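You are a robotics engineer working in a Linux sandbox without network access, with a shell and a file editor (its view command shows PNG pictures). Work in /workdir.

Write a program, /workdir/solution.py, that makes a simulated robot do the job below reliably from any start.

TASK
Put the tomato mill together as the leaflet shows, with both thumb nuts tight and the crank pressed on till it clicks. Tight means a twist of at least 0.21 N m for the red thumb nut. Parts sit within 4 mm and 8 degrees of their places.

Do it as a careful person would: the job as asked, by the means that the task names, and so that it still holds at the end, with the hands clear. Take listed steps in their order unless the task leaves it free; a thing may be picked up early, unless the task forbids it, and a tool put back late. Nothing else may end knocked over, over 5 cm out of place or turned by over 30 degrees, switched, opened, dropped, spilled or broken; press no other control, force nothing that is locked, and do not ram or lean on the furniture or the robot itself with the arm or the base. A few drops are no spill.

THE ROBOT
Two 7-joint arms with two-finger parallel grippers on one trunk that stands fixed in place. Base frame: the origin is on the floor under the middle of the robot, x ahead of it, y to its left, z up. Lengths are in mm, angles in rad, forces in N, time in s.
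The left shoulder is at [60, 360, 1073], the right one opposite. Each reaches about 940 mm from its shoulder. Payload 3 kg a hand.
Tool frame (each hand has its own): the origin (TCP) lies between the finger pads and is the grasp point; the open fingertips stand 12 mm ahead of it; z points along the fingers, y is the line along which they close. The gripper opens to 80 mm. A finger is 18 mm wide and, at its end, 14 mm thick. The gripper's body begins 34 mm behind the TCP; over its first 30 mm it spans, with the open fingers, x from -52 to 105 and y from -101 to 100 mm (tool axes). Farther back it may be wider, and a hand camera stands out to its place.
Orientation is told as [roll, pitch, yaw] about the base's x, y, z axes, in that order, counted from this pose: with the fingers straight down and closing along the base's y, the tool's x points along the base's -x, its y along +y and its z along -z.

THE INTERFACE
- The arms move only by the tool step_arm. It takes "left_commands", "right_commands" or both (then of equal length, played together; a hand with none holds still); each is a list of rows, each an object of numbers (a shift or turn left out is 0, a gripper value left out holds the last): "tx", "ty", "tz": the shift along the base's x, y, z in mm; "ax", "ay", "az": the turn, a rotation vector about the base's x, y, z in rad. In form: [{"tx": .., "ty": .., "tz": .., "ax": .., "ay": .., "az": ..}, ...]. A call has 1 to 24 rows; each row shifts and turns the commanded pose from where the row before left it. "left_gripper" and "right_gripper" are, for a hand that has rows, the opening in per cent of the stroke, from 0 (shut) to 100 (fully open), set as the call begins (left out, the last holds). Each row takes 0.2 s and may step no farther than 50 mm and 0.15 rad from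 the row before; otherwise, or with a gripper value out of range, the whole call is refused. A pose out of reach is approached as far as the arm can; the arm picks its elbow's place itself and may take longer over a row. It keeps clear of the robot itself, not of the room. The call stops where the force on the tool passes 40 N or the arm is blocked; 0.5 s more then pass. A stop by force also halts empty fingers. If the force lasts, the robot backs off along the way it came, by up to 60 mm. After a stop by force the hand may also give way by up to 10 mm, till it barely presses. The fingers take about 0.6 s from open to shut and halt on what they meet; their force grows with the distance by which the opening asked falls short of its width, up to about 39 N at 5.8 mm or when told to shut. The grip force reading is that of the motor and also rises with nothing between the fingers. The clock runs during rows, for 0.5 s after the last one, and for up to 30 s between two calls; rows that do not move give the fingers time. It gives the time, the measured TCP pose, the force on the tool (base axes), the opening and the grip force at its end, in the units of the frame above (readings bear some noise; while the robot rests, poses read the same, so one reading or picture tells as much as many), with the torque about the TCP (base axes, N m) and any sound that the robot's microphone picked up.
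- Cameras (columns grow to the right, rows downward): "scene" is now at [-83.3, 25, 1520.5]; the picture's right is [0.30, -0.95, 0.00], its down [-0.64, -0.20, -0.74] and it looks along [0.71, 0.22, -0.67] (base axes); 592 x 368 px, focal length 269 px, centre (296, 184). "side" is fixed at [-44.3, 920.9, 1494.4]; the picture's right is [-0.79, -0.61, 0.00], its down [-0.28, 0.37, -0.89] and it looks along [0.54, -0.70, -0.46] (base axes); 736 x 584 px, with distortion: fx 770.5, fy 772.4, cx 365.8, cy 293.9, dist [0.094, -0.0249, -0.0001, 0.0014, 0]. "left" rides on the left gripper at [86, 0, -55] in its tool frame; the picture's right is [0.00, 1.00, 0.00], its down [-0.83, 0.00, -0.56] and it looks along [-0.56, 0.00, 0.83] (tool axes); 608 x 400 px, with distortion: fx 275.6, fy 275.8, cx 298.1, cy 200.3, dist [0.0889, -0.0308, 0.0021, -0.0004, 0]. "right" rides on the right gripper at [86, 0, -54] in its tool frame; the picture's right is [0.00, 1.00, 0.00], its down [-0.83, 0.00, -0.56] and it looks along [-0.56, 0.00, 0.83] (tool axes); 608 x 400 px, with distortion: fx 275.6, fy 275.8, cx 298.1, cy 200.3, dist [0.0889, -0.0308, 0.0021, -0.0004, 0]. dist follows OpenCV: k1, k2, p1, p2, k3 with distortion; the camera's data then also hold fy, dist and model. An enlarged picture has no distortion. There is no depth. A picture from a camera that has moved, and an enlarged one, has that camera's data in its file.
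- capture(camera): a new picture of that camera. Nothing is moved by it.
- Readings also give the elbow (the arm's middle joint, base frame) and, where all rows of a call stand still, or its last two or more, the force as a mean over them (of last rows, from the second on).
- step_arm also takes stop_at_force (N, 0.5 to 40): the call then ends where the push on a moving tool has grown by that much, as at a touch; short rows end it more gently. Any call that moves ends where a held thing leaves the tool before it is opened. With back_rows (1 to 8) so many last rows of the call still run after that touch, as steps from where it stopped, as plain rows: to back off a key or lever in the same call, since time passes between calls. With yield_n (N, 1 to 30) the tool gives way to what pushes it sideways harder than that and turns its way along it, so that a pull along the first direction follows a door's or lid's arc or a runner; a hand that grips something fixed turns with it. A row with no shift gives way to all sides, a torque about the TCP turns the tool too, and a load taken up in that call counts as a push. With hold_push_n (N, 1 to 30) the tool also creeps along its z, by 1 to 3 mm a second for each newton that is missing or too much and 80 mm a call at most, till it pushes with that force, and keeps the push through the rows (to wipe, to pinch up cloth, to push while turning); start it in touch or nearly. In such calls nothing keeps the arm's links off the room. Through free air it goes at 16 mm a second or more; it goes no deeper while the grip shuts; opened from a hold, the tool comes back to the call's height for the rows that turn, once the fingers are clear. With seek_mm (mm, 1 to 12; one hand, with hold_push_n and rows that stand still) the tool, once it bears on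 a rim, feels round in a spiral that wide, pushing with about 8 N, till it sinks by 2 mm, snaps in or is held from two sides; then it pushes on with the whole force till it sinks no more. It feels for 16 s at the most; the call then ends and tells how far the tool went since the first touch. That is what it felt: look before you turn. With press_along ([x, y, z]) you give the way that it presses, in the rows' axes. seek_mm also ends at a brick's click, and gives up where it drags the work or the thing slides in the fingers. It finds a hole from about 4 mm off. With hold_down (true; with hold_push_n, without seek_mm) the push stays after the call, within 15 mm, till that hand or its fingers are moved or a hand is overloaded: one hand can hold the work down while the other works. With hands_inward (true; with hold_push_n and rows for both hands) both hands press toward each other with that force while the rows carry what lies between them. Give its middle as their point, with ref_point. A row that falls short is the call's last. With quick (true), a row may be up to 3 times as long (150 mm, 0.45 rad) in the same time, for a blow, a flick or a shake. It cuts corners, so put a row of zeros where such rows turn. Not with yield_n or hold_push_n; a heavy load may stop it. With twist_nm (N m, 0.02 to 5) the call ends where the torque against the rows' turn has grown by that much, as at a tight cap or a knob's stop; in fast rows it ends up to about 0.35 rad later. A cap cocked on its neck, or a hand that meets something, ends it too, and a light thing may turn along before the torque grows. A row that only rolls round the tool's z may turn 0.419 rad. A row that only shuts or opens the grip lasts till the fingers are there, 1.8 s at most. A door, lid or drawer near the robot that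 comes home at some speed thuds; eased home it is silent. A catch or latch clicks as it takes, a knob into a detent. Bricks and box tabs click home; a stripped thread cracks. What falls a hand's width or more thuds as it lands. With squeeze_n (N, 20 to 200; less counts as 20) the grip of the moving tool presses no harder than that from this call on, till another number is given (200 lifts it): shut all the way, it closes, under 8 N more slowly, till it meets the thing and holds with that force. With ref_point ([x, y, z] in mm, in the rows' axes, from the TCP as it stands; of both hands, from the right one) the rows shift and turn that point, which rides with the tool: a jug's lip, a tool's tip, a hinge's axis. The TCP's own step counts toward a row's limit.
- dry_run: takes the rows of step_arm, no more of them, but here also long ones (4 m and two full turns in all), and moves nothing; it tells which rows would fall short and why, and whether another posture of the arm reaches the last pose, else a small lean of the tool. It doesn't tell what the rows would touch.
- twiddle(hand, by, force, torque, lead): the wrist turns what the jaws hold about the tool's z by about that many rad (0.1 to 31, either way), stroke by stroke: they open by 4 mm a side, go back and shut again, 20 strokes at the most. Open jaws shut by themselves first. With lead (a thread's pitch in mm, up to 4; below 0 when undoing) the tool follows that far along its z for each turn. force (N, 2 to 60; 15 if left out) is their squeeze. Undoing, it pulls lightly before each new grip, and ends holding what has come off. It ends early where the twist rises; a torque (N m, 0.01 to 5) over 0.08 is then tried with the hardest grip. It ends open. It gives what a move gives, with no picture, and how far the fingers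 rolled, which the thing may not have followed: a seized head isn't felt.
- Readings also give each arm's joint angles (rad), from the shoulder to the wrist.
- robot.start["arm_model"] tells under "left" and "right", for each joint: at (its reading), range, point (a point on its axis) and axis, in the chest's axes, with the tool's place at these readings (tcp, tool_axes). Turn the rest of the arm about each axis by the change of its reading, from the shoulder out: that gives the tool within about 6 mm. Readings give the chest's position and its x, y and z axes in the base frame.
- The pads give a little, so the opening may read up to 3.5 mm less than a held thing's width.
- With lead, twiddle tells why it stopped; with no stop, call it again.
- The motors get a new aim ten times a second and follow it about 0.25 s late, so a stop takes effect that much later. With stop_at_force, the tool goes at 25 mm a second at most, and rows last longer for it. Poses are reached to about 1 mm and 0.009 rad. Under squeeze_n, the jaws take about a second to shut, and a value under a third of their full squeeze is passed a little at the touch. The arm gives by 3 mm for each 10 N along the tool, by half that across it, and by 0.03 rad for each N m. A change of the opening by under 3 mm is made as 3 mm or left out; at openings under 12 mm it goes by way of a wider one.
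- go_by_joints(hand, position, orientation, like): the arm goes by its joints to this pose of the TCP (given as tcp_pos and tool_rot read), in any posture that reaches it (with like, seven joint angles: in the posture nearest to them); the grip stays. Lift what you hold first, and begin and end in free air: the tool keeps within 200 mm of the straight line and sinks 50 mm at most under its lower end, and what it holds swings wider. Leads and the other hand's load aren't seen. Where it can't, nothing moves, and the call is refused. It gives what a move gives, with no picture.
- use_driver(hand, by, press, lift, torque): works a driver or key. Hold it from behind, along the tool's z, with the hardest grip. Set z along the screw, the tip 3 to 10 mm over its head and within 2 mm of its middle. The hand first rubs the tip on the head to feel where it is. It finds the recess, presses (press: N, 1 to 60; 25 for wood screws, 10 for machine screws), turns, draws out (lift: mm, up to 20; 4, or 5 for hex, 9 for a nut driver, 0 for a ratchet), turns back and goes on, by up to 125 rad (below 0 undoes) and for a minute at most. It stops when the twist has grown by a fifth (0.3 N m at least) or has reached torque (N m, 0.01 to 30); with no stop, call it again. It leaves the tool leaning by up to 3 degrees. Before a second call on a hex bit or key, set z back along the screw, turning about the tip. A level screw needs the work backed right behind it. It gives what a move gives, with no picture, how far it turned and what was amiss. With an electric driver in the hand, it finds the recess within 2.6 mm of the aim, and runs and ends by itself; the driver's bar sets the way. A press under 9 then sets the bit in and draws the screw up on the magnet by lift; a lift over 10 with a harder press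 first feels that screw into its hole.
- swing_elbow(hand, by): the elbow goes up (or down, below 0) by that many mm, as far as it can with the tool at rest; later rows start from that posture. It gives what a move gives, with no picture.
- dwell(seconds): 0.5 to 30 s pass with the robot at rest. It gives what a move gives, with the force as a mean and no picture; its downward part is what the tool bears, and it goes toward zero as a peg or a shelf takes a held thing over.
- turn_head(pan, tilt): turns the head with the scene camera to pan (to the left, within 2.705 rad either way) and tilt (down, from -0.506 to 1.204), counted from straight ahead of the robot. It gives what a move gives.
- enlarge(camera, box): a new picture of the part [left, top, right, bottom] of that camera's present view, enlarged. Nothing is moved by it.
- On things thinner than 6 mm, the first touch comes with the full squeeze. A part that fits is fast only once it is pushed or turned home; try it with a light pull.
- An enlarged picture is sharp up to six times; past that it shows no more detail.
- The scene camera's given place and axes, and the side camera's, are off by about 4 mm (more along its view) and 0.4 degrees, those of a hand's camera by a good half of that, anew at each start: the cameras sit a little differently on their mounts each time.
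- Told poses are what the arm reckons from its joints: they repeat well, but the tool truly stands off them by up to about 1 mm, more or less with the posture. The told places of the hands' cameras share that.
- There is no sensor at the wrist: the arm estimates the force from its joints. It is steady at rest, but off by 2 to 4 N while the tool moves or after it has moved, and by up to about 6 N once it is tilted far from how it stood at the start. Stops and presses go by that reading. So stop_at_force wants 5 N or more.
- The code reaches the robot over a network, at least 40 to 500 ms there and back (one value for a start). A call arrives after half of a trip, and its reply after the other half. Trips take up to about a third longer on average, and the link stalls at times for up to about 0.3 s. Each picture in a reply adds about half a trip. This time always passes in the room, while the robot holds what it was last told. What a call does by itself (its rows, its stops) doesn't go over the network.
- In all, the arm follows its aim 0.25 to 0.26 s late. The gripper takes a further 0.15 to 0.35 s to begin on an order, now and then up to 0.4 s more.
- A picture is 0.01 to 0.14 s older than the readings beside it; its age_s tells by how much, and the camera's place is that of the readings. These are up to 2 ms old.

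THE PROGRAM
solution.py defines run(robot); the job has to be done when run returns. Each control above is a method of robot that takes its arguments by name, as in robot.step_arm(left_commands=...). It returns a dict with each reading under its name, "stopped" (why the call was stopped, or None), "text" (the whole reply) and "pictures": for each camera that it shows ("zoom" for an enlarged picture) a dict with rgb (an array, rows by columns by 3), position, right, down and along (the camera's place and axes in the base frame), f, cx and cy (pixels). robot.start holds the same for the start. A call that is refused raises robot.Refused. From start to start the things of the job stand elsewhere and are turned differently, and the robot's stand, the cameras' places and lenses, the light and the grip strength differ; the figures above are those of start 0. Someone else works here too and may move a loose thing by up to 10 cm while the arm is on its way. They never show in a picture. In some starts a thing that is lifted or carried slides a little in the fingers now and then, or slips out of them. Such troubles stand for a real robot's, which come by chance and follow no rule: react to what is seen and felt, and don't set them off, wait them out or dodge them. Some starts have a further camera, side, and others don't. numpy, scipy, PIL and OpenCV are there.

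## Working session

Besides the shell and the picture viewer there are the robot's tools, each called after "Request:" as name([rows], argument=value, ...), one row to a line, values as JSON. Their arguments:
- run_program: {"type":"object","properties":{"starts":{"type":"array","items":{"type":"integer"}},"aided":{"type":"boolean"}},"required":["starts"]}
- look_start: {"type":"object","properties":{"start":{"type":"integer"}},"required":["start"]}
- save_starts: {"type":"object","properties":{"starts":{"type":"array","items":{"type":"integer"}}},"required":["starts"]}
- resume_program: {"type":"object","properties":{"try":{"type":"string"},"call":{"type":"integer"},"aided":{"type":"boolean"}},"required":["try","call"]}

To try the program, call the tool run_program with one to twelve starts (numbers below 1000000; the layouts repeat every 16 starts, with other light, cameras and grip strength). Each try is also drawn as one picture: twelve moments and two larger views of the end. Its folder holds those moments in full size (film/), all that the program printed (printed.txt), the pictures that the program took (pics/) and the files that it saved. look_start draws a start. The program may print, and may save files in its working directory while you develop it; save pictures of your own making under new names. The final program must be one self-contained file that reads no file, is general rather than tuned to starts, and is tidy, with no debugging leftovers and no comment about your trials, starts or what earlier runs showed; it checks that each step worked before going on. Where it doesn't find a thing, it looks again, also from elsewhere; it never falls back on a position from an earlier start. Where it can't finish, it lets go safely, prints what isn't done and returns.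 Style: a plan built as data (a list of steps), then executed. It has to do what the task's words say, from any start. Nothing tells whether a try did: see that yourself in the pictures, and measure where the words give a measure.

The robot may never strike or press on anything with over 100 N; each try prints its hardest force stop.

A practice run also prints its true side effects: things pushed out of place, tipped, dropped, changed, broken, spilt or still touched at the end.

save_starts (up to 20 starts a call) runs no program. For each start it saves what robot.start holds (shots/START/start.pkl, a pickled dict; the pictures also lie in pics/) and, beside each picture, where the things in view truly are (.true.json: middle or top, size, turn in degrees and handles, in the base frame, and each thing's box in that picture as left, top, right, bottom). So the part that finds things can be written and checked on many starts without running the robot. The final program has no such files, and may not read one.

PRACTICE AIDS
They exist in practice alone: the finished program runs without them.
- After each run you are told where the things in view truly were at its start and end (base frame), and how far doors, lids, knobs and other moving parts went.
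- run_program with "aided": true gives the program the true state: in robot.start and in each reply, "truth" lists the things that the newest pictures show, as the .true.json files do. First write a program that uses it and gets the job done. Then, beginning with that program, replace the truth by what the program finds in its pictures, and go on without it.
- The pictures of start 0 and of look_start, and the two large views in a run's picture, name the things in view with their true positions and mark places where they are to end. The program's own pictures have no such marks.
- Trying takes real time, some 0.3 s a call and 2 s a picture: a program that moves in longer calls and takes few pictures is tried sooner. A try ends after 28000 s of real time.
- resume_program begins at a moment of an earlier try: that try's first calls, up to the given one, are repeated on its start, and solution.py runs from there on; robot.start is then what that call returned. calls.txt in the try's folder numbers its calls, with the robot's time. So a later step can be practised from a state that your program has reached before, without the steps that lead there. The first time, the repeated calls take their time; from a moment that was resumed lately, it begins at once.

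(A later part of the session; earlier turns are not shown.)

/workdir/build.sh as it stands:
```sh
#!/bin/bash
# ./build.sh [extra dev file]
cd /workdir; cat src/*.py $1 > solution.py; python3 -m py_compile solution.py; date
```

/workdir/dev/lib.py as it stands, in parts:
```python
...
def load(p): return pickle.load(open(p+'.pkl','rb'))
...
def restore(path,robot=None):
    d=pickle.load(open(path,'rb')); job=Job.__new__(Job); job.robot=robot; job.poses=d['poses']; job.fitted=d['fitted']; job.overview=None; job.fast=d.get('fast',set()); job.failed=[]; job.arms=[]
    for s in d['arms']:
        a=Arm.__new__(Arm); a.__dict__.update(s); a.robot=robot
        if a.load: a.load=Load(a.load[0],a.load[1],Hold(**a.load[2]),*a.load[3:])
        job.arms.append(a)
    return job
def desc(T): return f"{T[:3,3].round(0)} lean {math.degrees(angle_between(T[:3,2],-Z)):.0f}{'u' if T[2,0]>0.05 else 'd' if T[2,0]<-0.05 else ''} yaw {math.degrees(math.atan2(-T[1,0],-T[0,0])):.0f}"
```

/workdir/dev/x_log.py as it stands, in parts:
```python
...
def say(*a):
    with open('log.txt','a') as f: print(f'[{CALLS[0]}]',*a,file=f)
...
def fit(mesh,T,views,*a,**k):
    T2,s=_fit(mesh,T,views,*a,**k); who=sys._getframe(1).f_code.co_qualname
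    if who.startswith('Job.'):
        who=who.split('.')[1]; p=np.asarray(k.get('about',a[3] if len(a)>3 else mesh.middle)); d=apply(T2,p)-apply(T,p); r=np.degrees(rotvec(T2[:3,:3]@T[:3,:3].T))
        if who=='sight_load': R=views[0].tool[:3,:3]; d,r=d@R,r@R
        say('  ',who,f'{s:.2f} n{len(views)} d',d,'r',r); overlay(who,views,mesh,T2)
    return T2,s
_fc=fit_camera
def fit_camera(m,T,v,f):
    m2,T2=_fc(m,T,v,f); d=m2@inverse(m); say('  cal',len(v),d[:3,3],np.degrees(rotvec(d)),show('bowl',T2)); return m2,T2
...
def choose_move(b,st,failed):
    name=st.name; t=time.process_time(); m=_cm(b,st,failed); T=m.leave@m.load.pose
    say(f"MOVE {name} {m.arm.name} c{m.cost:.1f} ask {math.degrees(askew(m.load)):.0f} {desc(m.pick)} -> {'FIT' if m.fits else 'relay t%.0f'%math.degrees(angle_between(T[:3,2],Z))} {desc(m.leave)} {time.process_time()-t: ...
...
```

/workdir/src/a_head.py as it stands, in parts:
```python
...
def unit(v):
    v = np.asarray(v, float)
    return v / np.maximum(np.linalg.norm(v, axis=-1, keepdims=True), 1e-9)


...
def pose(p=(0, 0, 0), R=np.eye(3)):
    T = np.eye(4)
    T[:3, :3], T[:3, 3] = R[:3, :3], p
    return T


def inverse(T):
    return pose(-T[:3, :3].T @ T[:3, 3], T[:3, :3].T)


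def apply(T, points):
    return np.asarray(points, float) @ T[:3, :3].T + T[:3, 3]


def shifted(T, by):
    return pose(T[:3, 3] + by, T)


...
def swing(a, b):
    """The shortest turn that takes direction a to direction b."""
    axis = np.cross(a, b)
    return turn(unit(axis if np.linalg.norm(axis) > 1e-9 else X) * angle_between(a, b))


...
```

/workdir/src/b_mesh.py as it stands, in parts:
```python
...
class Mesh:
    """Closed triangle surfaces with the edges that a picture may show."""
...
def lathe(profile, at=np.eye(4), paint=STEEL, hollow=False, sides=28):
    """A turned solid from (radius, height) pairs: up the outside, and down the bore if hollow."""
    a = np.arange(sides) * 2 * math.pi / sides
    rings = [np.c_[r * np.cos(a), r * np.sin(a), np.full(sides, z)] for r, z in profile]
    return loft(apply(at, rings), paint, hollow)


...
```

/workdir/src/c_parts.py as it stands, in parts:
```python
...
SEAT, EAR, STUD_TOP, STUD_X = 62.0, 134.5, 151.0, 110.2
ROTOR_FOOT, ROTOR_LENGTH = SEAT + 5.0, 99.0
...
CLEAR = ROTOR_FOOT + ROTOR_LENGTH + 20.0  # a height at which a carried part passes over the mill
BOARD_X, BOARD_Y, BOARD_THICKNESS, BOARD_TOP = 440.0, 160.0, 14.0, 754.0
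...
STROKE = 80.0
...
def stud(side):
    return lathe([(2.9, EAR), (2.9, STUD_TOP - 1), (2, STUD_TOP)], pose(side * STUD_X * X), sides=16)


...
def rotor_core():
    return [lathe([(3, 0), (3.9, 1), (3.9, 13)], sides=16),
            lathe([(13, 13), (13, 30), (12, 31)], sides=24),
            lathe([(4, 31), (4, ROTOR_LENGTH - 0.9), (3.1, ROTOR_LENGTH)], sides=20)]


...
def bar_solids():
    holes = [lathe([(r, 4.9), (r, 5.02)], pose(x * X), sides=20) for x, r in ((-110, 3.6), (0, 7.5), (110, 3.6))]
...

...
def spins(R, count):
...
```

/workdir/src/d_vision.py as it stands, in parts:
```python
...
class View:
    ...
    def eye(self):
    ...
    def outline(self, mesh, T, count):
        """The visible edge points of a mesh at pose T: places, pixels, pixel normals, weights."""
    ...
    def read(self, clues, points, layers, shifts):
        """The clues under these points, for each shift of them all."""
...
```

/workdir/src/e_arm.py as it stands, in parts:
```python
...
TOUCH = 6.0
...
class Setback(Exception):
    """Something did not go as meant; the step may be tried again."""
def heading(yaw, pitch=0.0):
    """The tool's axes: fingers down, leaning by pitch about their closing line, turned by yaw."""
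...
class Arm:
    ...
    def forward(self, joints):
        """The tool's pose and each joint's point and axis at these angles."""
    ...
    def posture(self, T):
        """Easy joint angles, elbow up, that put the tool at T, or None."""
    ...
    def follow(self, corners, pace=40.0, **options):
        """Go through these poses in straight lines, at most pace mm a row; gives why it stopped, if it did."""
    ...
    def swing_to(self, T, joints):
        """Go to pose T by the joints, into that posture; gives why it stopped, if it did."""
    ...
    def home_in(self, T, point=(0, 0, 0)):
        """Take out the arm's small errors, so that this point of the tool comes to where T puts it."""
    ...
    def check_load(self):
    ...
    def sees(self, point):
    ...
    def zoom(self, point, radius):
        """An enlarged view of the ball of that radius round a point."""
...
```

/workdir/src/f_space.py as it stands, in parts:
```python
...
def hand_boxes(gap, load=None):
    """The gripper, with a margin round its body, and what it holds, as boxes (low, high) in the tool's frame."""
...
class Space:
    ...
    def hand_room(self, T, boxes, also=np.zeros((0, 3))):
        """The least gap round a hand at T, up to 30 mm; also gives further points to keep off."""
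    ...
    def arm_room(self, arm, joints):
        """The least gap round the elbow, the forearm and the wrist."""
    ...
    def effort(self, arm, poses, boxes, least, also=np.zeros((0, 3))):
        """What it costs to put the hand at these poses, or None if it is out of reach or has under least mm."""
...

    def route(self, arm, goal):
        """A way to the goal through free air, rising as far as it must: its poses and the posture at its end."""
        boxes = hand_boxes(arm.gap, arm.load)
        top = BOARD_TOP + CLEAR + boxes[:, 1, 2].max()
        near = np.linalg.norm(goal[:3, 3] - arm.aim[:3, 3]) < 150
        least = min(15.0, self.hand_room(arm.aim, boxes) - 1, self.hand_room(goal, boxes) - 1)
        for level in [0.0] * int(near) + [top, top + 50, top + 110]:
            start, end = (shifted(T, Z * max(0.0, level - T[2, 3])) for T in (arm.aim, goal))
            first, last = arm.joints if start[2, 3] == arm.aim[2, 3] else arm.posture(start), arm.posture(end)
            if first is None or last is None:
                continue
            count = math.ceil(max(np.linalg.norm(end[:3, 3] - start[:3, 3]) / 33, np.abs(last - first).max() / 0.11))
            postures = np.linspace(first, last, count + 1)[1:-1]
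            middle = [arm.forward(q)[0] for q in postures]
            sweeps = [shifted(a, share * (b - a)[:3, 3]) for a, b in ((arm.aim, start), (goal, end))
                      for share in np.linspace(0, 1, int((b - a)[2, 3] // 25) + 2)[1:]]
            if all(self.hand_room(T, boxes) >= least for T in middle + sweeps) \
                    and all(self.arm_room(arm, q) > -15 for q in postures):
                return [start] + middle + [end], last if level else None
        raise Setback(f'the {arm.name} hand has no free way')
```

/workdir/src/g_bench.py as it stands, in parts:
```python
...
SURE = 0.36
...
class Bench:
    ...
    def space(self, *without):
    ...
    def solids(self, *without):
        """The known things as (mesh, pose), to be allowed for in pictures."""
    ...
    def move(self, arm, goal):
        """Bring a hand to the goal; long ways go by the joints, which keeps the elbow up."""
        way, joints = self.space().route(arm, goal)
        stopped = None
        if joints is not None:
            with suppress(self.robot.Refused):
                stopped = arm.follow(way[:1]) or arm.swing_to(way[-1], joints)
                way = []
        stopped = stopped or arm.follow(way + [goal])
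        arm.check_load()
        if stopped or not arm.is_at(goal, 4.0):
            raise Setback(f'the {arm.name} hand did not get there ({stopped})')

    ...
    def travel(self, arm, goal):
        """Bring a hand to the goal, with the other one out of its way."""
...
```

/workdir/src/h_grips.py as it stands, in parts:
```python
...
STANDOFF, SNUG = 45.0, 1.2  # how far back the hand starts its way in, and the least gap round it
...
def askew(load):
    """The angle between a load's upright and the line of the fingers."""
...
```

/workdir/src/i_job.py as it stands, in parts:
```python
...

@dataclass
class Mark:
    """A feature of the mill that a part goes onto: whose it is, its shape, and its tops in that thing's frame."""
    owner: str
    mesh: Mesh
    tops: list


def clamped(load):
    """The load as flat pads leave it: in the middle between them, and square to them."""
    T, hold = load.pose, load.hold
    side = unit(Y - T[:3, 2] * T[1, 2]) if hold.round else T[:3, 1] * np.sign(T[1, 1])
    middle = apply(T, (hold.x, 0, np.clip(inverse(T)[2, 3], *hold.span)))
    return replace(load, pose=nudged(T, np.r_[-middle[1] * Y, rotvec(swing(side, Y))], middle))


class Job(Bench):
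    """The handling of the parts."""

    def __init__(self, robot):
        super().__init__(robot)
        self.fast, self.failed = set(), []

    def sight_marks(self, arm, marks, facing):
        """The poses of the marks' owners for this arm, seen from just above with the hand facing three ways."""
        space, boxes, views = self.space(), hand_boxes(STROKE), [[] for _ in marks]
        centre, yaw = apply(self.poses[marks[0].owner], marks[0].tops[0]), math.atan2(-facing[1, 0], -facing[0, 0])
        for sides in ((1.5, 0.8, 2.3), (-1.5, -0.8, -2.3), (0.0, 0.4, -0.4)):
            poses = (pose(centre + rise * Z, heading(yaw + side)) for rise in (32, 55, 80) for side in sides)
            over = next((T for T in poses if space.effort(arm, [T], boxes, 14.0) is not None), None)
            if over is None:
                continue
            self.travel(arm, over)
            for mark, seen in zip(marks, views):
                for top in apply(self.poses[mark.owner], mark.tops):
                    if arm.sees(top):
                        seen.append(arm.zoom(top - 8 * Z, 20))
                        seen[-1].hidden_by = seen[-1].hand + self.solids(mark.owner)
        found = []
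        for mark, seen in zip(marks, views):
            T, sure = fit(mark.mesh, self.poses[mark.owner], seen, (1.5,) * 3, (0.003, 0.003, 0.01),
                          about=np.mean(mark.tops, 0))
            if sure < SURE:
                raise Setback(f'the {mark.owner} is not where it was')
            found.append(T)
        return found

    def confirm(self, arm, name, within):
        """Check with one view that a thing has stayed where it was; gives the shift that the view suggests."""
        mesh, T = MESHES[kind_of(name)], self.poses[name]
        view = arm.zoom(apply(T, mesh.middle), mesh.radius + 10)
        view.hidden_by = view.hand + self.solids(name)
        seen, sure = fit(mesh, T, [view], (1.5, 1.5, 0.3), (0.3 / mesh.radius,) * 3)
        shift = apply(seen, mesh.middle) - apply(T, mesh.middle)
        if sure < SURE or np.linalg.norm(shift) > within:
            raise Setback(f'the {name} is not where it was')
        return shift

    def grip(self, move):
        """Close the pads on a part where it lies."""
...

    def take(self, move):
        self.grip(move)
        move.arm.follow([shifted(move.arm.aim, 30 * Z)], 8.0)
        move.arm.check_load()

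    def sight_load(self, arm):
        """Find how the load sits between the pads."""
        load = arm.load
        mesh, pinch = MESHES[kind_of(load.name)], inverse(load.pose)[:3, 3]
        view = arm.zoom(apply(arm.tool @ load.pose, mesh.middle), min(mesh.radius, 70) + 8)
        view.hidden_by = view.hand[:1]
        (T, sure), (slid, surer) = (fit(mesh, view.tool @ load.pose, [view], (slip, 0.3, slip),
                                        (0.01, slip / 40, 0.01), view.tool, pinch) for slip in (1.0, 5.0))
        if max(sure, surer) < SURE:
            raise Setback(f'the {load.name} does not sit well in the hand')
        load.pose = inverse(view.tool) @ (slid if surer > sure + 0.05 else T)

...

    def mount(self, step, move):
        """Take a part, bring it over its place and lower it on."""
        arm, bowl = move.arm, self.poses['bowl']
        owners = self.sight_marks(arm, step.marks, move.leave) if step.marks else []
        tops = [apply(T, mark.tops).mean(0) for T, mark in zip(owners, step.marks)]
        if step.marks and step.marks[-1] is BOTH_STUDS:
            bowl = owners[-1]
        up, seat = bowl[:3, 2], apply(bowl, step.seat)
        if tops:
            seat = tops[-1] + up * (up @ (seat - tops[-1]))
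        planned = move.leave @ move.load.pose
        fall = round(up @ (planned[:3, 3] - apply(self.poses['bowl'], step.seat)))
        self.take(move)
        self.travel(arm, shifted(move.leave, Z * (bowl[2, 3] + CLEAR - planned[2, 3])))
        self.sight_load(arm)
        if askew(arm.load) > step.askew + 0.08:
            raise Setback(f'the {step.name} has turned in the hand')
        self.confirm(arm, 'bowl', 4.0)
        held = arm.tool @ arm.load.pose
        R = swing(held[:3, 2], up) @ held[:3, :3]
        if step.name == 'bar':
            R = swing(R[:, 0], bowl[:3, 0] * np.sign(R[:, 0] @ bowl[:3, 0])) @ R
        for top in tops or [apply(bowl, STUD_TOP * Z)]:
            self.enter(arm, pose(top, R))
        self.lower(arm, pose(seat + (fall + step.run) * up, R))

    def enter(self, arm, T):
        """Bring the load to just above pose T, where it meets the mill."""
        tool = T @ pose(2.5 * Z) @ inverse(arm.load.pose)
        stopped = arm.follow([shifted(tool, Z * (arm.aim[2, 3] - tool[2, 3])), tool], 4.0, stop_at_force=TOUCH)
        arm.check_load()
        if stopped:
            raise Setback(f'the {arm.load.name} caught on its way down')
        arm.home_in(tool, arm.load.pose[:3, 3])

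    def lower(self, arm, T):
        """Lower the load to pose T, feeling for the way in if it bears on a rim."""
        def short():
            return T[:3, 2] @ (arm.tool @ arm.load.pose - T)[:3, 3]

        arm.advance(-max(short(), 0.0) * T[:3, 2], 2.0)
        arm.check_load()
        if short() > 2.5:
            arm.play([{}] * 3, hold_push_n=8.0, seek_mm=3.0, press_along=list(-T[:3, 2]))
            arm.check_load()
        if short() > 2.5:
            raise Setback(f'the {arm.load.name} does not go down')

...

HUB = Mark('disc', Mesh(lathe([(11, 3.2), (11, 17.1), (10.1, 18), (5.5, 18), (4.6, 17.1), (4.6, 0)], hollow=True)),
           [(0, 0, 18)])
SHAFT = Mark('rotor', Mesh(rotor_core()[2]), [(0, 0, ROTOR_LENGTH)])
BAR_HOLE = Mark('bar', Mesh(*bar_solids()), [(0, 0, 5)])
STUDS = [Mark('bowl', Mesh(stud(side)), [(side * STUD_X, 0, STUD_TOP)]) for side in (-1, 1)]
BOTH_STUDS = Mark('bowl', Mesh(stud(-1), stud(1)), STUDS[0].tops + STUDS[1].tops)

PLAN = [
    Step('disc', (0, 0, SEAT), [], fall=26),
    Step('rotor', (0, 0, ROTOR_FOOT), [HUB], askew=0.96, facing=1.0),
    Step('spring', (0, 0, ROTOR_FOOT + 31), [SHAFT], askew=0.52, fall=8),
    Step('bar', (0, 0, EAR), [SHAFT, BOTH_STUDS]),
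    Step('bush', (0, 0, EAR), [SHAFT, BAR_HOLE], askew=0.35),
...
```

```bash
cd /workdir && awk '/STEP bush/{f=1} f' runs/025_start0/log.txt | cut -c1-200 | head -50; echo; awk '/STEP crank/{f=1} f' runs/025_start5/log.txt | cut -c1-200 | head -24
```

```text
[342] STEP bush
[349]   id 0.75 bush [674.6 395.9 754.6] tilt 0.0 yaw 2.3
[349] MOVE bush left c0.0 ask 0 [675. 396. 773.] lean 0 yaw -150 -> FIT [721.  -2. 907.] lean 0 yaw -92 0.3s
[354]   id 0.74 bowl [720.2  -2.6 753.6] tilt 0.0 yaw -89.8
[364]    sight_marks 0.65 n3 d [-0.89  0.78  0.41] r [ 0.02 -0.19  0.39]
[364]    sight_marks 0.68 n3 d [0.51 1.03 0.56] r [ 0.03  0.09 -0.21]
[368]    confirm 0.90 n1 d [-0.16 -0.64  0.12] r [ 0.11 -0.14  0.05]
[380]    sight_load 0.86 n1 d [1.76 0.07 0.39] r [0.2  0.24 0.01]
[380]    sight_load 0.86 n1 d [1.83 0.06 0.34] r [0.13 0.29 0.  ]
[381]    confirm 0.72 n1 d [-0.97 -0.86 -0.29] r [-0.   -0.05 -0.03]
[387]    * step_arm ['stop_at_force'] left [721.4, -2.7, 940.0] F [-0.5, -0.1, 0.0] M [0.0, -0.06, -0.14] gap 22.9 {'stopped': 'the force on the tool changed by as much as was asked; the commanded pos
[387] SETBACK Setback('the bush caught on its way down')
[391]    * step_arm ['stop_at_force'] left [586.8, 234.3, 773.3] F [-1.4, -0.3, 0.4] M [-0.06, -0.07, 0.0] gap 22.9 {'stopped': 'the force on the tool changed by as much as was asked; the commanded po
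[391]    release bush [-237.5 -134.     1. ] tilt 0.1 yaw -117.7 F [-1.4 -0.3  0.4] gap 22.9
[399]   id 0.79 bowl [721.6  -2.3 753.8] tilt 0.0 yaw -89.8
[399] STEP bush
[406]   id 0.61 bush [584.6 234.2 755. ] tilt 0.0 yaw 153.6
[406] MOVE bush left c0.0 ask 0 [585. 234. 773.] lean 0 yaw 30 -> FIT [722.  -2. 907.] lean 0 yaw -93 0.6s
[411]   id 0.76 bowl [720.   -2.5 753.6] tilt 0.1 yaw -89.9
[421]    sight_marks 0.56 n3 d [-0.81  0.34  0.46] r [-0.17 -0.03  0.06]
[421]    sight_marks 0.66 n3 d [0.41 1.15 0.48] r [-0.05  0.04  0.03]
[425]    confirm 0.89 n1 d [ 0.01 -0.15 -0.27] r [-0.4   0.33  0.08]
[435]    * go_by_joints [] left [671.5, 122.2, 969.0] F [-0.8, 0.5, -0.9] M [-0.08, 0.02, -0.04] gap 0.0 {'stopped': 'the held thing left the tool; the commanded pose is now the measured one', 'heard'
[435] SETBACK Setback('the bush has slipped out')
[440]   id 0.79 bowl [721.6  -2.1 753.6] tilt 0.1 yaw -89.7
[440] STEP bush
[469]   id 0.84 bush [676.1 120.1 753.8] tilt 0.0 yaw 0.4
[469] MOVE bush left c2.2 ask 25 [676. 120. 772.] lean 25d yaw -75 -> relay t0 [586. 235. 773.] lean 25d yaw -150 9.2s
[474]    confirm 0.88 n1 d [ 0.55 -0.31  0.59] r [ 0.15  0.08 -0.33]
[482] SETBACK Setback('the left hand has no free way')
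[483]    * step_arm ['stop_at_force'] left [677.0, 119.6, 772.5] F [0.8, 0.5, 0.5] M [-0.16, 0.13, -0.11] gap 22.9 {'stopped': 'the force on the tool changed by as much as was asked; the commanded pos
[483]    release bush [-121.1  -43.7    0.4] tilt 0.1 yaw 90.2 F [0.8 0.5 0.5] gap 22.9
[491]   id 0.80 bowl [721.5  -2.4 753.7] tilt 0.1 yaw -89.8
[491] STEP bush
[498]   id 0.85 bush [676.2 119.  753.7] tilt 0.0 yaw -1.2
[498] MOVE bush left c2.9 ask 30 [676. 119. 776.] lean 30d yaw -45 -> relay t0 [586. 235. 777.] lean 30d yaw -150 11.1s
[503]    confirm 0.88 n1 d [ 0.5  -0.05  0.71] r [0.13 0.1  0.2 ]
[511] SETBACK Setback('the left hand has no free way')
[512]    * step_arm ['stop_at_force'] left [676.5, 118.7, 777.1] F [0.8, -1.6, 0.6] M [-0.14, 0.19, -0.01] gap 22.6 {'stopped': 'the force on the tool changed by as much as was asked; the commanded po
[512]    release bush [-121.2  -44.9    0.8] tilt 0.5 yaw 88.8 F [ 0.8 -1.6  0.6] gap 22.6
[520]   id 0.78 bowl [722.5  -2.9 753.8] tilt 0.1 yaw -90.3
[520] STEP bush
[527]   id 0.82 bush [675.5 118.4 754.2] tilt 0.0 yaw -3.9
[527] MOVE bush left c4.3 ask 30 [676. 118. 775.] lean 30d yaw -90 -> relay t0 [586. 235. 775.] lean 30d yaw -150 11.0s
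[528] SETBACK Setback('the left hand has no free way')
[534]   id 0.80 bowl [722.7  -2.7 753.9] tilt 0.1 yaw -90.4
[534] STEP bush
[541]   id 0.85 bush [675.5 118.2 753.5] tilt 0.0 yaw -0.6
[541] MOVE bush left c4.4 ask 30 [676. 118. 776.] lean 30d yaw -45 -> relay t0 [586. 235. 777.] lean 30d yaw -150 10.3s
[546]    confirm 0.87 n1 d [0.76 0.11 0.83] r [0.12 0.11 0.2 ]

[1180] STEP crank
[1185]   id 0.61 crank [ 573.5 -355.3  764.1] tilt 82.0 yaw 36.9
[1185] MOVE crank right c6.5 ask 65 [ 644. -344.  768.] lean 17d yaw 127 -> relay t15 [ 632. -352.  789.] lean 50u yaw 60 1.0s
[1189]    confirm 0.77 n1 d [-0.48  0.56 -0.11] r [-0.07 -0.02  0.04]
[1198]    release crank [ -8.7 227.5  -5.7] tilt 16.4 yaw 151.2 F [ 1.7  0.1 -0.2] gap 23.6
[1200] STEP crank
[1200] SETBACK Setback('the right hand has no free way')
[1200] STEP crank
[1200] SETBACK Setback('the right hand has no free way')
[1200] STEP crank
[1200] SETBACK Setback('the right hand has no free way')
[1200] STEP crank
[1200] SETBACK Setback('the right hand has no free way')
[1200] STEP crank
[1200] SETBACK Setback('the right hand has no free way')
[1200] STEP crank
[1200] SETBACK Setback('the right hand has no free way')
[1200] STEP crank
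[1200] SETBACK Setback('the right hand has no free way')
[1200] STEP crank
[1200] SETBACK Setback('the right hand has no free way')
[1200] STEP crank
[1200] SETBACK Setback('the right hand has no free way')
[1200] STEP crank
```

```bash
cd /workdir && cat > /tmp/t.py <<'E'
exec(open('/workdir/dev/lib.py').read())
j=restore('runs/025_start5/cp_1200_crank.pkl'); arm=j.arms[1]; sp=j.space()
print(desc(arm.aim),arm.joints,arm.gap,arm.model['range'].T)
boxes=hand_boxes(arm.gap); top=BOARD_TOP+CLEAR+boxes[:,1,2].max()
for dz in (0,30,60,100,140,200):
    T=shifted(arm.aim,dz*Z); q=arm.posture(T); print(dz,T[2,3],top,q,sp.hand_room(T,boxes),q is not None and sp.arm_room(arm,q))
print(sp.arm_room(arm,arm.joints))
E
timeout 100 python3 /tmp/t.py; tail -8 runs/025_start5/all.txt | cut -c1-200; grep -hE "SETBACK" -B3 runs/025_start[1345]/log.txt | grep -v caught | grep -E "SETBACK.*not where" -B2 | cut -c1-180
```

```text
[ 648. -322.  818.] lean 50u yaw 60 [ 0.24  0.85  0.02  1.5  -0.59  1.5  -0.53] 34.5 [[-2.86 -1.73 -2.86  0.1  -2.86 -0.58 -3.65]
 [ 2.86  1.73  2.86  3.04  2.86  3.12  2.08]]
0 818.230640638033 952.0 [ 0.24  0.85  0.02  1.49 -0.59  1.51 -0.53] 20.9965667389543 47.61924386636235
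30 848.230640638033 952.0 [ 0.24  0.8   0.02  1.51 -0.59  1.54 -0.55] 10.202628324494377 73.82577157690983
60 878.230640638033 952.0 [ 0.24  0.74  0.02  1.52 -0.59  1.58 -0.57] 28.70474648754558 100.86033212158125
100 918.230640638033 952.0 [ 0.25  0.68  0.02  1.52 -0.58  1.63 -0.6 ] 30.0 133.48442345138434
140 958.230640638033 952.0 [ 0.25  0.63  0.02  1.51 -0.58  1.69 -0.64] 30.0 167.27802027525075
200 1018.230640638033 952.0 [ 0.25  0.56  0.02  1.46 -0.59  1.79 -0.69] 30.0 182.4860958351183
46.84206564433157
1193 step_arm right 5 [0 0 0] {'right_gripper': 0.0} [643.6, -344.7, 768.7] [0.0, -0.295, 2.222] F [-0.1, 1.4, -1.0] gap 23.6 None 
1194 step_arm right 4 [ 0.  0. 30.] {} [643.5, -344.6, 798.6] [0.0, -0.295, 2.222] F [0.6, 0.6, -2.0] gap 23.6 None 
1195 step_arm right 5 [  0.    0.  165.9] {} [642.7, -344.2, 964.9] [0.0, -0.295, 2.222] F [-0.3, 0.2, -1.7] gap 23.6 None 
1196 go_by_joints right 0 [0 0 0] {} [631.7, -351.8, 964.3] [0.0, 0.867, 1.049] F [1.3, 0.9, -2.8] gap 23.6 None 
1197 step_arm right 4 [   0.     0.  -145.3] {} [632.0, -351.7, 818.9] [-0.004, 0.875, 1.046] F [1.3, 0.0, -0.6] gap 23.6 None 
1198 step_arm right 12 [ -0.5  -0.3 -29.8] {'stop_at_force': 6.0} [631.8, -352.2, 789.7] [0.007, 0.876, 1.054] F [1.7, 0.1, -0.2] gap 23.6 None 
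1199 step_arm right 5 [0 0 0] {'right_gripper': 43.25} [631.6, -352.1, 789.2] [-0.004, 0.871, 1.046] F [0.9, -0.1, -1.3] gap 34.5 None 
1200 step_arm right 4 [17.2 29.9 28.9] {} [648.7, -322.5, 817.5] [-0.003, 0.869, 1.047] F [1.6, 1.0, -2.2] gap 34.5 None 
[540]    sight_marks 0.38 n3 d [-0.18 -0.05  0.34] r [-0.05  0.01  0.13]
[545]    confirm 0.04 n1 d [0.73 1.56 0.06] r [ 0.09  0.13 -0.02]
[545] SETBACK Setback('the second nut is not where it was')
--
[590]   id 0.72 bowl [680.1 -16.4 753.6] tilt 0.1 yaw -92.3
[598]    sight_marks 0.30 n3 d [-0.39  0.34  0.42] r [ 0.08 -0.03  0.05]
[598] SETBACK Setback('the bowl is not where it was')
--
[612]   id 0.74 bowl [680.  -16.5 754. ] tilt 0.1 yaw -92.3
[620]    sight_marks 0.36 n3 d [-0.29 -0.04 -0.06] r [ 0.04 -0.    0.04]
[620] SETBACK Setback('the bowl is not where it was')
--
[125]   id 0.80 bowl [529.4  29.6 754.4] tilt 0.2 yaw -90.2
[129]    confirm 0.10 n1 d [1.93 1.36 0.01] r [-0.02  0.01 -0.01]
[129] SETBACK Setback('the disc is not where it was')
--
[824]   id 0.71 bowl [730.5  31.2 754. ] tilt 0.2 yaw -89.8
[831]    sight_marks 0.34 n3 d [-0.61 -0.33 -1.01] r [-0.05  0.03  0.1 ]
[831] SETBACK Setback('the bowl is not where it was')
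--
[497]    sight_marks 0.73 n3 d [ 0.69  0.32 -0.75] r [-0.06  0.02 -0.05]
[502]    confirm 0.03 n1 d [ 1.3   1.9  -0.04] r [-0.19 -0.19 -0.06]
[502] SETBACK Setback('the bush is not where it was')
```

```bash
cd /workdir && python3 - <<'E'
import subprocess
import cv2,numpy as np,glob
fs=glob.glob('runs/025_start1/o0598*')+glob.glob('runs/025_start4/o0831*')+glob.glob('runs/025_start4/o0301*')
cv2.imwrite('/tmp/a.png',np.vstack([cv2.imread(f)[:400] for f in fs]))
print(fs)
E
```

```text
['runs/025_start1/o0598_42_sight_marks.jpg', 'runs/025_start4/o0831_82_sight_marks.jpg', 'runs/025_start4/o0301_22_sight_marks.jpg', 'runs/025_start4/o0301_21_sight_marks.jpg']
```

View /tmp/a.png

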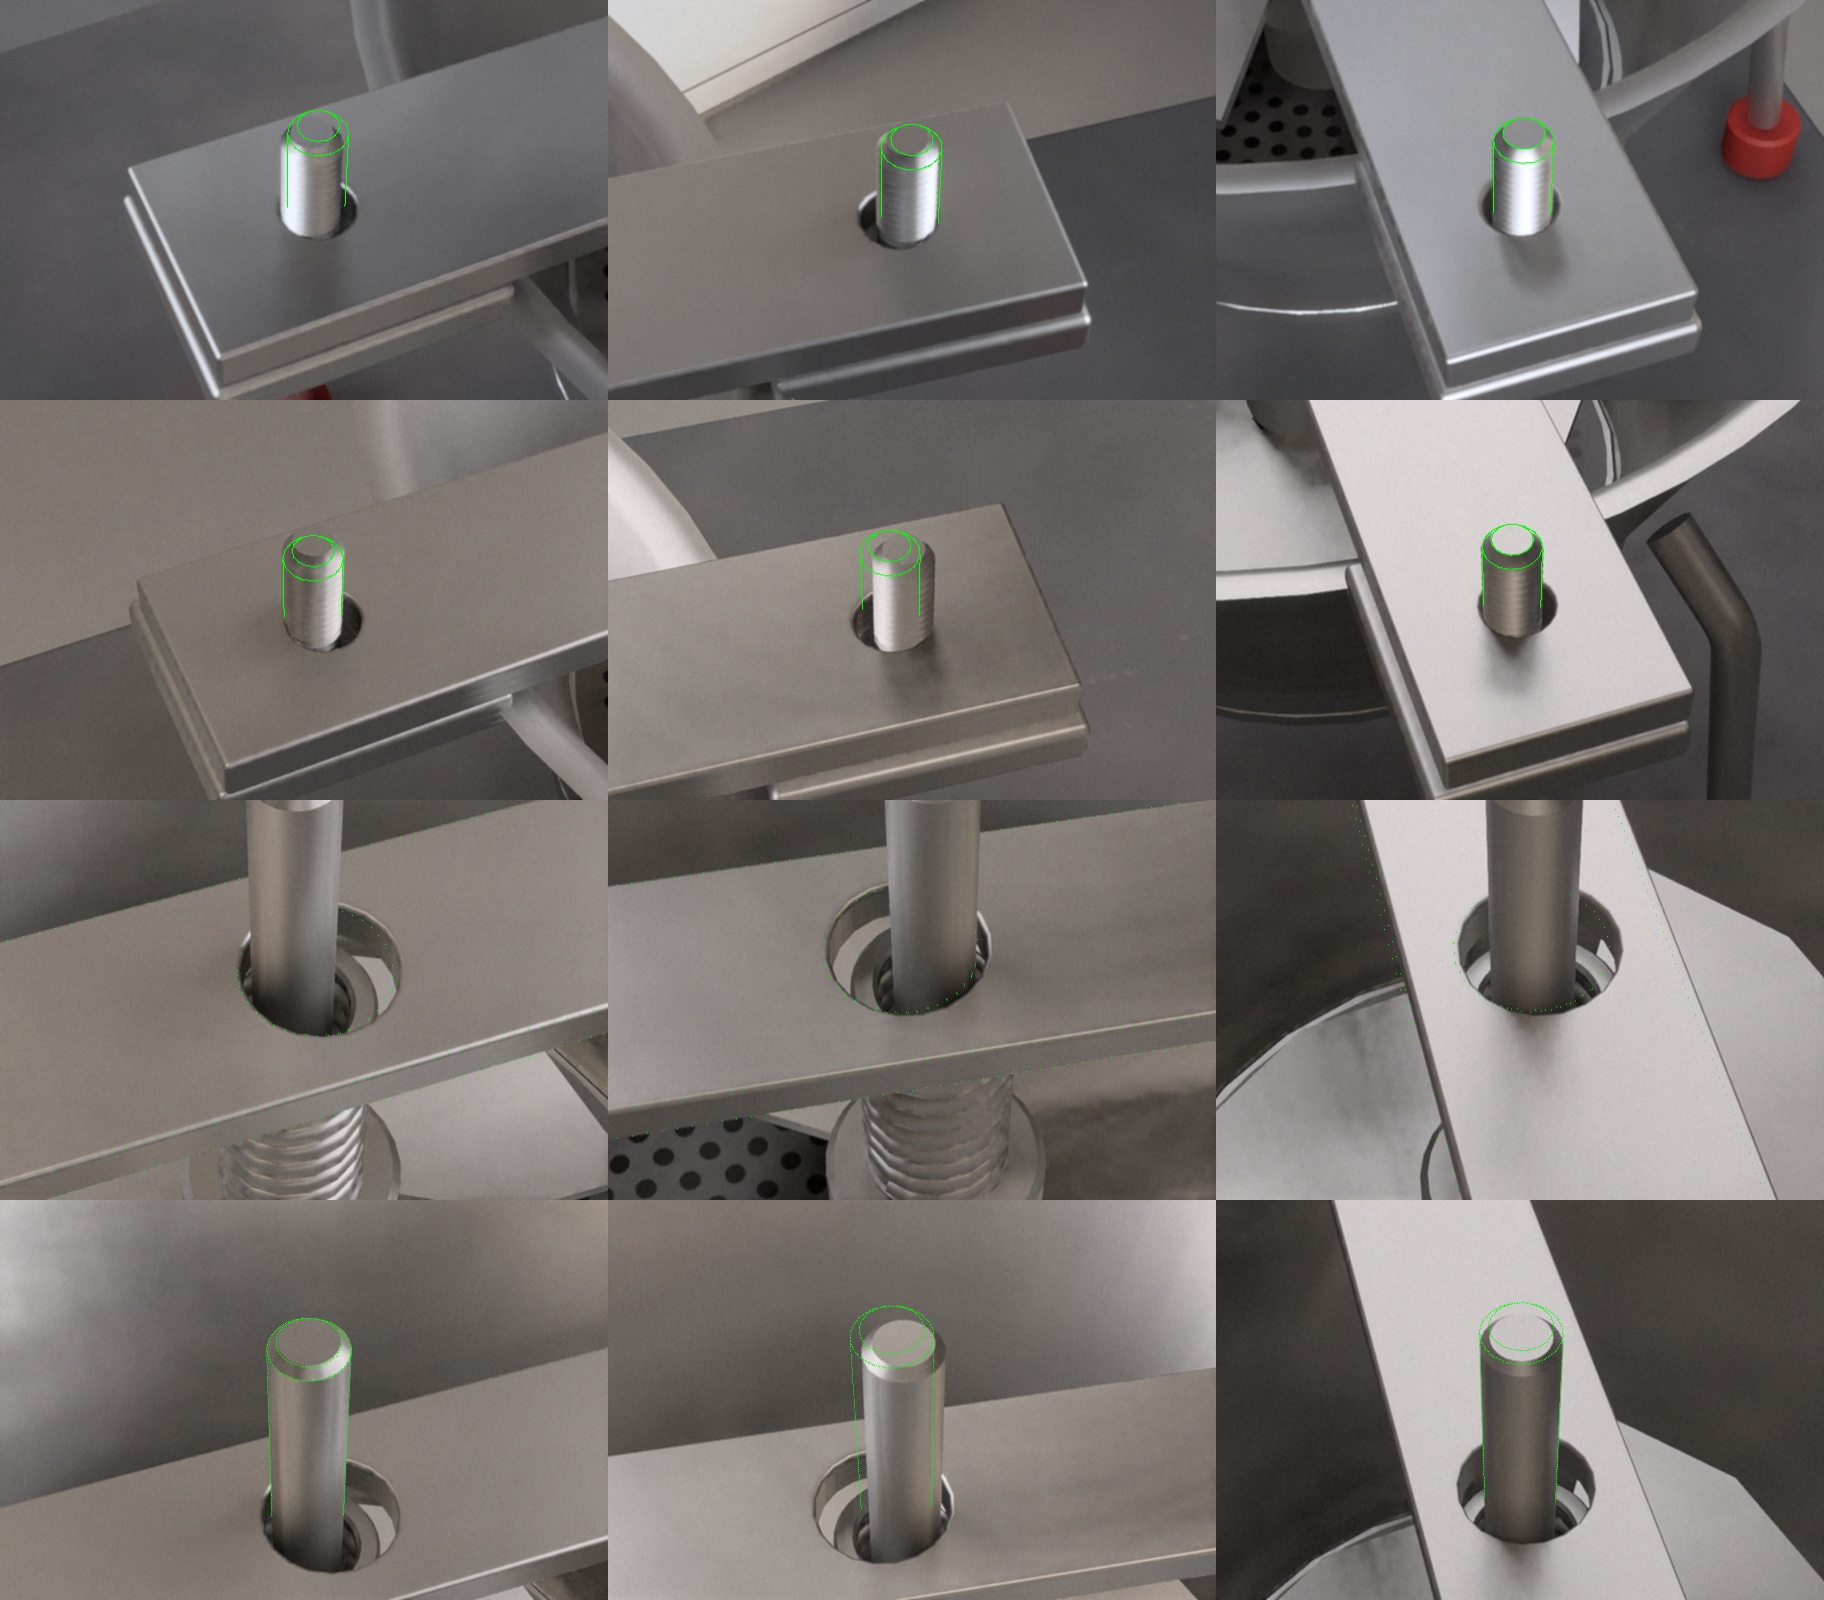

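```bash
cd /workdir && python3 - <<'E'
def sub(path,a,b):
    s=open(path).read(); assert s.count(a)==1,(path,a,s.count(a)); open(path,'w').write(s.replace(a,b))
def between(path,a,b,new):
    s=open(path).read(); i=s.index(a); j=s.index(b,i) if b else len(s); open(path,'w').write(s[:i]+new+s[j:])
between('src/f_space.py','    def route',None,'''    def line_is_free(self, T, shift, boxes, least):
        shares = np.linspace(0, 1, int(np.linalg.norm(shift) // 15) + 2)[1:]
        return all(self.hand_room(shifted(T, share * shift), boxes) >= least for share in shares)

    def way_out(self, arm, T, boxes, level, least):
        """A way from pose T up to that level, stepping aside first if it must: its two corners and the last posture."""
        least = min(least, self.hand_room(T, boxes) - 0.7)
        directions = [-T[:3, 2]] + [R @ X for R in spins(np.eye(3), 8)]
        for aside in [np.zeros(3)] + [d * far for far in (30, 70) for d in directions] * (T[2, 3] < level):
            out = shifted(T, aside)
            rise = Z * max(0.0, level - out[2, 3])
            if self.line_is_free(T, aside, boxes, least) and self.line_is_free(out, rise, boxes, least):
                joints = arm.joints if T is arm.aim and T[2, 3] >= level else arm.posture(shifted(out, rise))
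                if joints is not None:
                    return [out, shifted(out, rise)], joints
        return None, None

    def route(self, arm, goal):
        """A way to the goal through free air: poses on the way up, across and down, and the posture if it is far."""
        boxes = hand_boxes(arm.gap, arm.load)
        top = BOARD_TOP + CLEAR + boxes[:, 1, 2].max()
        near = np.linalg.norm(goal[:3, 3] - arm.aim[:3, 3]) < 150
        ends = min(self.hand_room(T, boxes) for T in (arm.aim, goal)) - 1
        for least, level in itertools.product((15.0, 6.0, 1.5), [0.0] * int(near) + [top, top + 50, top + 110, top - 60]):
            (up, first), (down, last) = (self.way_out(arm, T, boxes, level, least) for T in (arm.aim, goal))
            if first is None or last is None:
                continue
            count = math.ceil(max(np.linalg.norm((up[1] - down[1])[:3, 3]) / 25, np.abs(last - first).max() / 0.09))
            postures = np.linspace(first, last, count + 1)[1:-1]
            across = [arm.forward(q)[0] for q in postures]
            if all(self.hand_room(T, boxes) >= (least if level else max(min(least, ends), 1.0)) for T in across) \\
                    and all(self.arm_room(arm, q) > -15 for q in postures):
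                return up, across, down[::-1], last if level else None
        raise Setback(f'the {arm.name} hand has no free way')


''')
between('src/g_bench.py','        way, joints = self.space().route','        arm.check_load()','''        up, across, down, joints = self.space().route(arm, goal)
        stopped = None
        if joints is not None:
            with suppress(self.robot.Refused):
                stopped, up = arm.follow(up), []
                stopped, across = stopped or arm.swing_to(down[0], joints), []
        stopped = stopped or arm.follow(up + across + down + [goal])
''')
between('src/i_job.py','@dataclass\nclass Mark','def clamped','''@dataclass
class Mark:
    """A feature of the mill that a part goes onto: whose it is, its shape, and its top in that thing's frame."""
    owner: str
    mesh: Mesh
    top: tuple


def sighted_top(mark, T, views):
    """Where the lines of sight to a mark meet, with its owner near pose T; the last view counts most."""
    top, weights, pull, count = apply(T, mark.top), 0.05 * np.eye(3), np.zeros(3), 0
    for view in views:
        seen, sure = fit(mark.mesh, T, [view], (1.5,) * 3, (0.003,) * 3, about=mark.top)
        if sure > SURE:
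            ray = unit(top - view.eye)
            weight = (np.eye(3) - np.outer(ray, ray)) * (2 if view is views[-1] else 1)
            weights, pull, count = weights + weight, pull + weight @ (apply(seen, mark.top) - top), count + 1
    if 2 * count < max(len(views), 1):
        raise Setback(f'the {mark.owner} is not where it was')
    return top + np.linalg.solve(weights, pull)


''')
between('src/i_job.py','    def sight_marks','    def confirm','''    def sight_marks(self, arm, marks, facing):
        """The tops of the marks for this arm, seen from just above the first with the hand facing three ways."""
        space, boxes, views = self.space(), hand_boxes(STROKE), [[] for _ in marks]
        tops = [apply(self.poses[mark.owner], mark.top) for mark in marks]
        yaw = math.atan2(-facing[1, 0], -facing[0, 0])
        for sides in ((1.5, 0.8, 2.3), (-1.5, -0.8, -2.3), (0.0, 0.4, -0.4)):
            poses = (pose(tops[0] + rise * Z, heading(yaw + side)) for rise in (32, 55, 80) for side in sides)
            over = next((T for T in poses if space.effort(arm, [T], boxes, 14.0) is not None), None)
            if over is None:
                continue
            self.travel(arm, over)
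            for mark, top, seen in zip(marks, tops, views):
                if arm.sees(top):
                    view = arm.zoom(top - 8 * Z, 20)
                    view.hidden_by = view.hand + self.solids(mark.owner)
                    seen += [view] * (len(view.outline(mark.mesh, self.poses[mark.owner], 100)[0]) > 25)
        return [sighted_top(mark, self.poses[mark.owner], seen) for mark, seen in zip(marks, views)]

''')
between('src/i_job.py','    def take(self','    def sight_load','''    def take(self, move):
        """Grip a part and lift it: straight up, or the way the hand came if there is no room above."""
        self.grip(move)
        arm = move.arm
        free = self.space().line_is_free(arm.aim, 30 * Z, hand_boxes(arm.gap), SNUG / 2)
        arm.follow([shifted(arm.aim, 30 * (Z if free else -arm.aim[:3, 2]))], 8.0)
        arm.check_load()

''')
between('src/i_job.py','    def mount','    def lower','''    def mount(self, step, move):
        """Take a part, bring it over its place and lower it on."""
        arm, bowl = move.arm, self.poses['bowl']
        tops = self.sight_marks(arm, step.marks, move.leave) if step.marks else [apply(bowl, STUD_TOP * Z)]
        up, along = bowl[:3, 2], None
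        if len(tops) == 3:
            tops, along = [tops[0], (tops[1] + tops[2]) / 2], unit(tops[2] - tops[1])
        planned = inverse(bowl) @ move.leave @ move.load.pose
        seat = tops[-1] + up * (planned[2, 3] + step.run - apply(inverse(bowl), tops[-1])[2])
        self.take(move)
        self.travel(arm, shifted(move.leave, up * (CLEAR - planned[2, 3])))
        self.sight_load(arm)
        if askew(arm.load) > step.askew + 0.08:
            raise Setback(f'the {step.name} has turned in the hand')
        self.confirm(arm, 'bowl', 4.0)
        held = arm.tool @ arm.load.pose
        R = swing(held[:3, 2], up) @ held[:3, :3]
        if along is not None:
            along = along - up * (along @ up)
            R = swing(R[:, 0], along * np.sign(R[:, 0] @ along)) @ R
        for top in tops:
            self.enter(arm, pose(top, R), top is not tops[0])
        self.lower(arm, pose(seat, R))

    def enter(self, arm, T, threaded):
        """Bring the load to just above pose T: across and then down, or, if it is lined up on the shaft, down first."""
        tool, up = T @ pose(2.5 * Z) @ inverse(arm.load.pose), T[:3, 2]
        if threaded:
            self.lower(arm, arm.tool @ arm.load.pose @ pose(Z * (up @ (tool - arm.tool)[:3, 3])))
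        stopped = arm.follow([shifted(tool, up * (up @ (arm.aim - tool)[:3, 3])), tool], 4.0, stop_at_force=TOUCH)
        arm.check_load()
        if stopped:
            raise Setback(f'the {arm.load.name} caught on its way down')
        arm.home_in(tool, arm.load.pose[:3, 3])

''')
between('src/i_job.py',"HUB = Mark","PLAN = [",'''HUB = Mark('disc', Mesh(lathe([(11, 3.2), (11, 17.1), (10.1, 18), (5.5, 18), (4.6, 17.1), (4.6, 0)], hollow=True)),
           (0, 0, 18))
SHAFT = Mark('rotor', Mesh(rotor_core()[2]), (0, 0, ROTOR_LENGTH))
BAR_HOLE = Mark('bar', Mesh(bar_solids()[2]), (0, 0, 5))
STUDS = [Mark('bowl', Mesh(stud(side)), (side * STUD_X, 0, STUD_TOP)) for side in (-1, 1)]

''')
sub('src/i_job.py',"[SHAFT, BOTH_STUDS]","[SHAFT, *STUDS]")
sub('dev/x_log.py',"""    if who.startswith('Job.'):
        who=who.split('.')[1];""","""    if who.startswith(('Job.','sighted_top')):
        who=who.split('.')[1] if '.' in who else 'mark';""")
sub('dev/x_log.py',"_fc=fit_camera\n","""_st=sighted_top
def sighted_top(mark,T,views):
    p=_st(mark,T,views); say('   TOP',mark.owner,p,'d',p-apply(T,mark.top)); return p
_fc=fit_camera
""")
E
cat > /tmp/t.py <<'E'
exec(open('/workdir/dev/lib.py').read())
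j=restore('runs/025_start5/cp_1200_crank.pkl'); arm=j.arms[1]; sp=j.space()
t=time.time(); r=sp.route(arm,arm.rest); print([desc(T) for T in r[0]],len(r[1]),[desc(T) for T in r[2]],time.time()-t)
j=restore('runs/025_start0/cp_440_bush.pkl'); j.poses['bush']=pose((676.1,120.1,753.8)); m=choose_move(j,PLAN[4],[]); arm=m.arm; print(desc(m.pick))
arm.gap=m.opening
t=time.time(); r=j.space().route(arm,m.pick@pose(-45*Z)); print([desc(T) for T in r[0]],len(r[1]),[desc(T) for T in r[2]],time.time()-t)
del j.poses['bush']; arm.load=m.load; arm.gap=23; arm.aim=shifted(m.pick,30*Z); arm.joints=arm.posture(arm.aim); print(j.space().line_is_free(m.pick,30*Z,hand_boxes(23),0.6))
t=time.time(); r=j.space().route(arm,shifted(m.leave,30*Z)); print([desc(T) for T in r[0]],len(r[1]),[desc(T) for T in r[2]],time.time()-t)
E
timeout 200 python3 /tmp/t.py; cp runs/025_start4/cp_281_bush.pkl /tmp/; grep -E "STEP|FITTED" runs/025_start4/log.txt | head -12 | cut -c1-100
```

```text
[98] STEP disc
[132] STEP disc
[137] FITTED disc [-0.3 -0.2 -1.4] tilt 0.1 yaw 90.5
[137] STEP rotor
[182] STEP rotor
[187] FITTED rotor [-1.4  0.7  1.1] tilt 0.2 yaw -1.0
[187] STEP spring
[230] STEP spring
[235] FITTED spring [-1.7 -0.9  0. ] tilt 0.2 yaw 101.4
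[235] STEP bar
[275] STEP bar
[281] FITTED bar [0.6 1.  1.1] tilt 0.1 yaw 180.0Traceback (most recent call last):
  File "/tmp/t.py", line 3, in <module>
    t=time.time(); r=sp.route(arm,arm.rest); print([desc(T) for T in r[0]],len(r[1]),[desc(T) for T in r[2]],time.time()-t)
                     ~~~~~~~~^^^^^^^^^^^^^^
  File "/workdir/src/f_space.py", line 112, in route
    (up, first), (down, last) = (self.way_out(arm, T, boxes, level, least) for T in (arm.aim, goal))
    ^^^^^^^^^^^^^^^^^^^^^^^^^
  File "/workdir/src/f_space.py", line 112, in <genexpr>
    (up, first), (down, last) = (self.way_out(arm, T, boxes, level, least) for T in (arm.aim, goal))
                                 ~~~~~~~~~~~~^^^^^^^^^^^^^^^^^^^^^^^^^^^^^
  File "/workdir/src/f_space.py", line 96, in way_out
    for aside in [np.zeros(3)] + [d * far for far in (30, 70) for d in directions] * (T[2, 3] < level):
                                 ~~~~~~~~~~~~~~~~~~~~~~~~~~~~~~~~~~~~~~~~~~~~~~~~~~^~~~~~~~~~~~~~~~~~~
TypeError: can't multiply sequence by non-int of type 'numpy.bool'
```

```bash
cd /workdir && sed -i 's/ \* (T\[2, 3\] < level):/ * int(T[2, 3] < level):/' src/f_space.py && timeout 200 python3 /tmp/t.py
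```

```text
['[ 678. -322.  818.] lean 50u yaw 60', '[ 678. -322.  952.] lean 50u yaw 60'] 18 ['[ 320. -360. 1193.] lean 0 yaw 23', '[ 320. -360. 1193.] lean 0 yaw 23'] 0.06290268898010254
[676. 120. 772.] lean 25d yaw -75
['[ 320.  360. 1193.] lean 0 yaw -23', '[ 320.  360. 1193.] lean 0 yaw -23'] 18 ['[668. 151. 952.] lean 25d yaw -75', '[668. 151. 840.] lean 25d yaw -75'] 0.0557408332824707
True
['[673. 132. 829.] lean 25d yaw -75', '[673. 132. 959.] lean 25d yaw -75'] 12 ['[586. 235. 959.] lean 25d yaw -150', '[586. 235. 803.] lean 25d yaw -150'] 0.0664522647857666
```

```bash
cd /workdir && rm -rf runs/025_start*/pics/*.png 2>/dev/null; ./build.sh dev/x_log.py
```

```text
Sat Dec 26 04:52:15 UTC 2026
```

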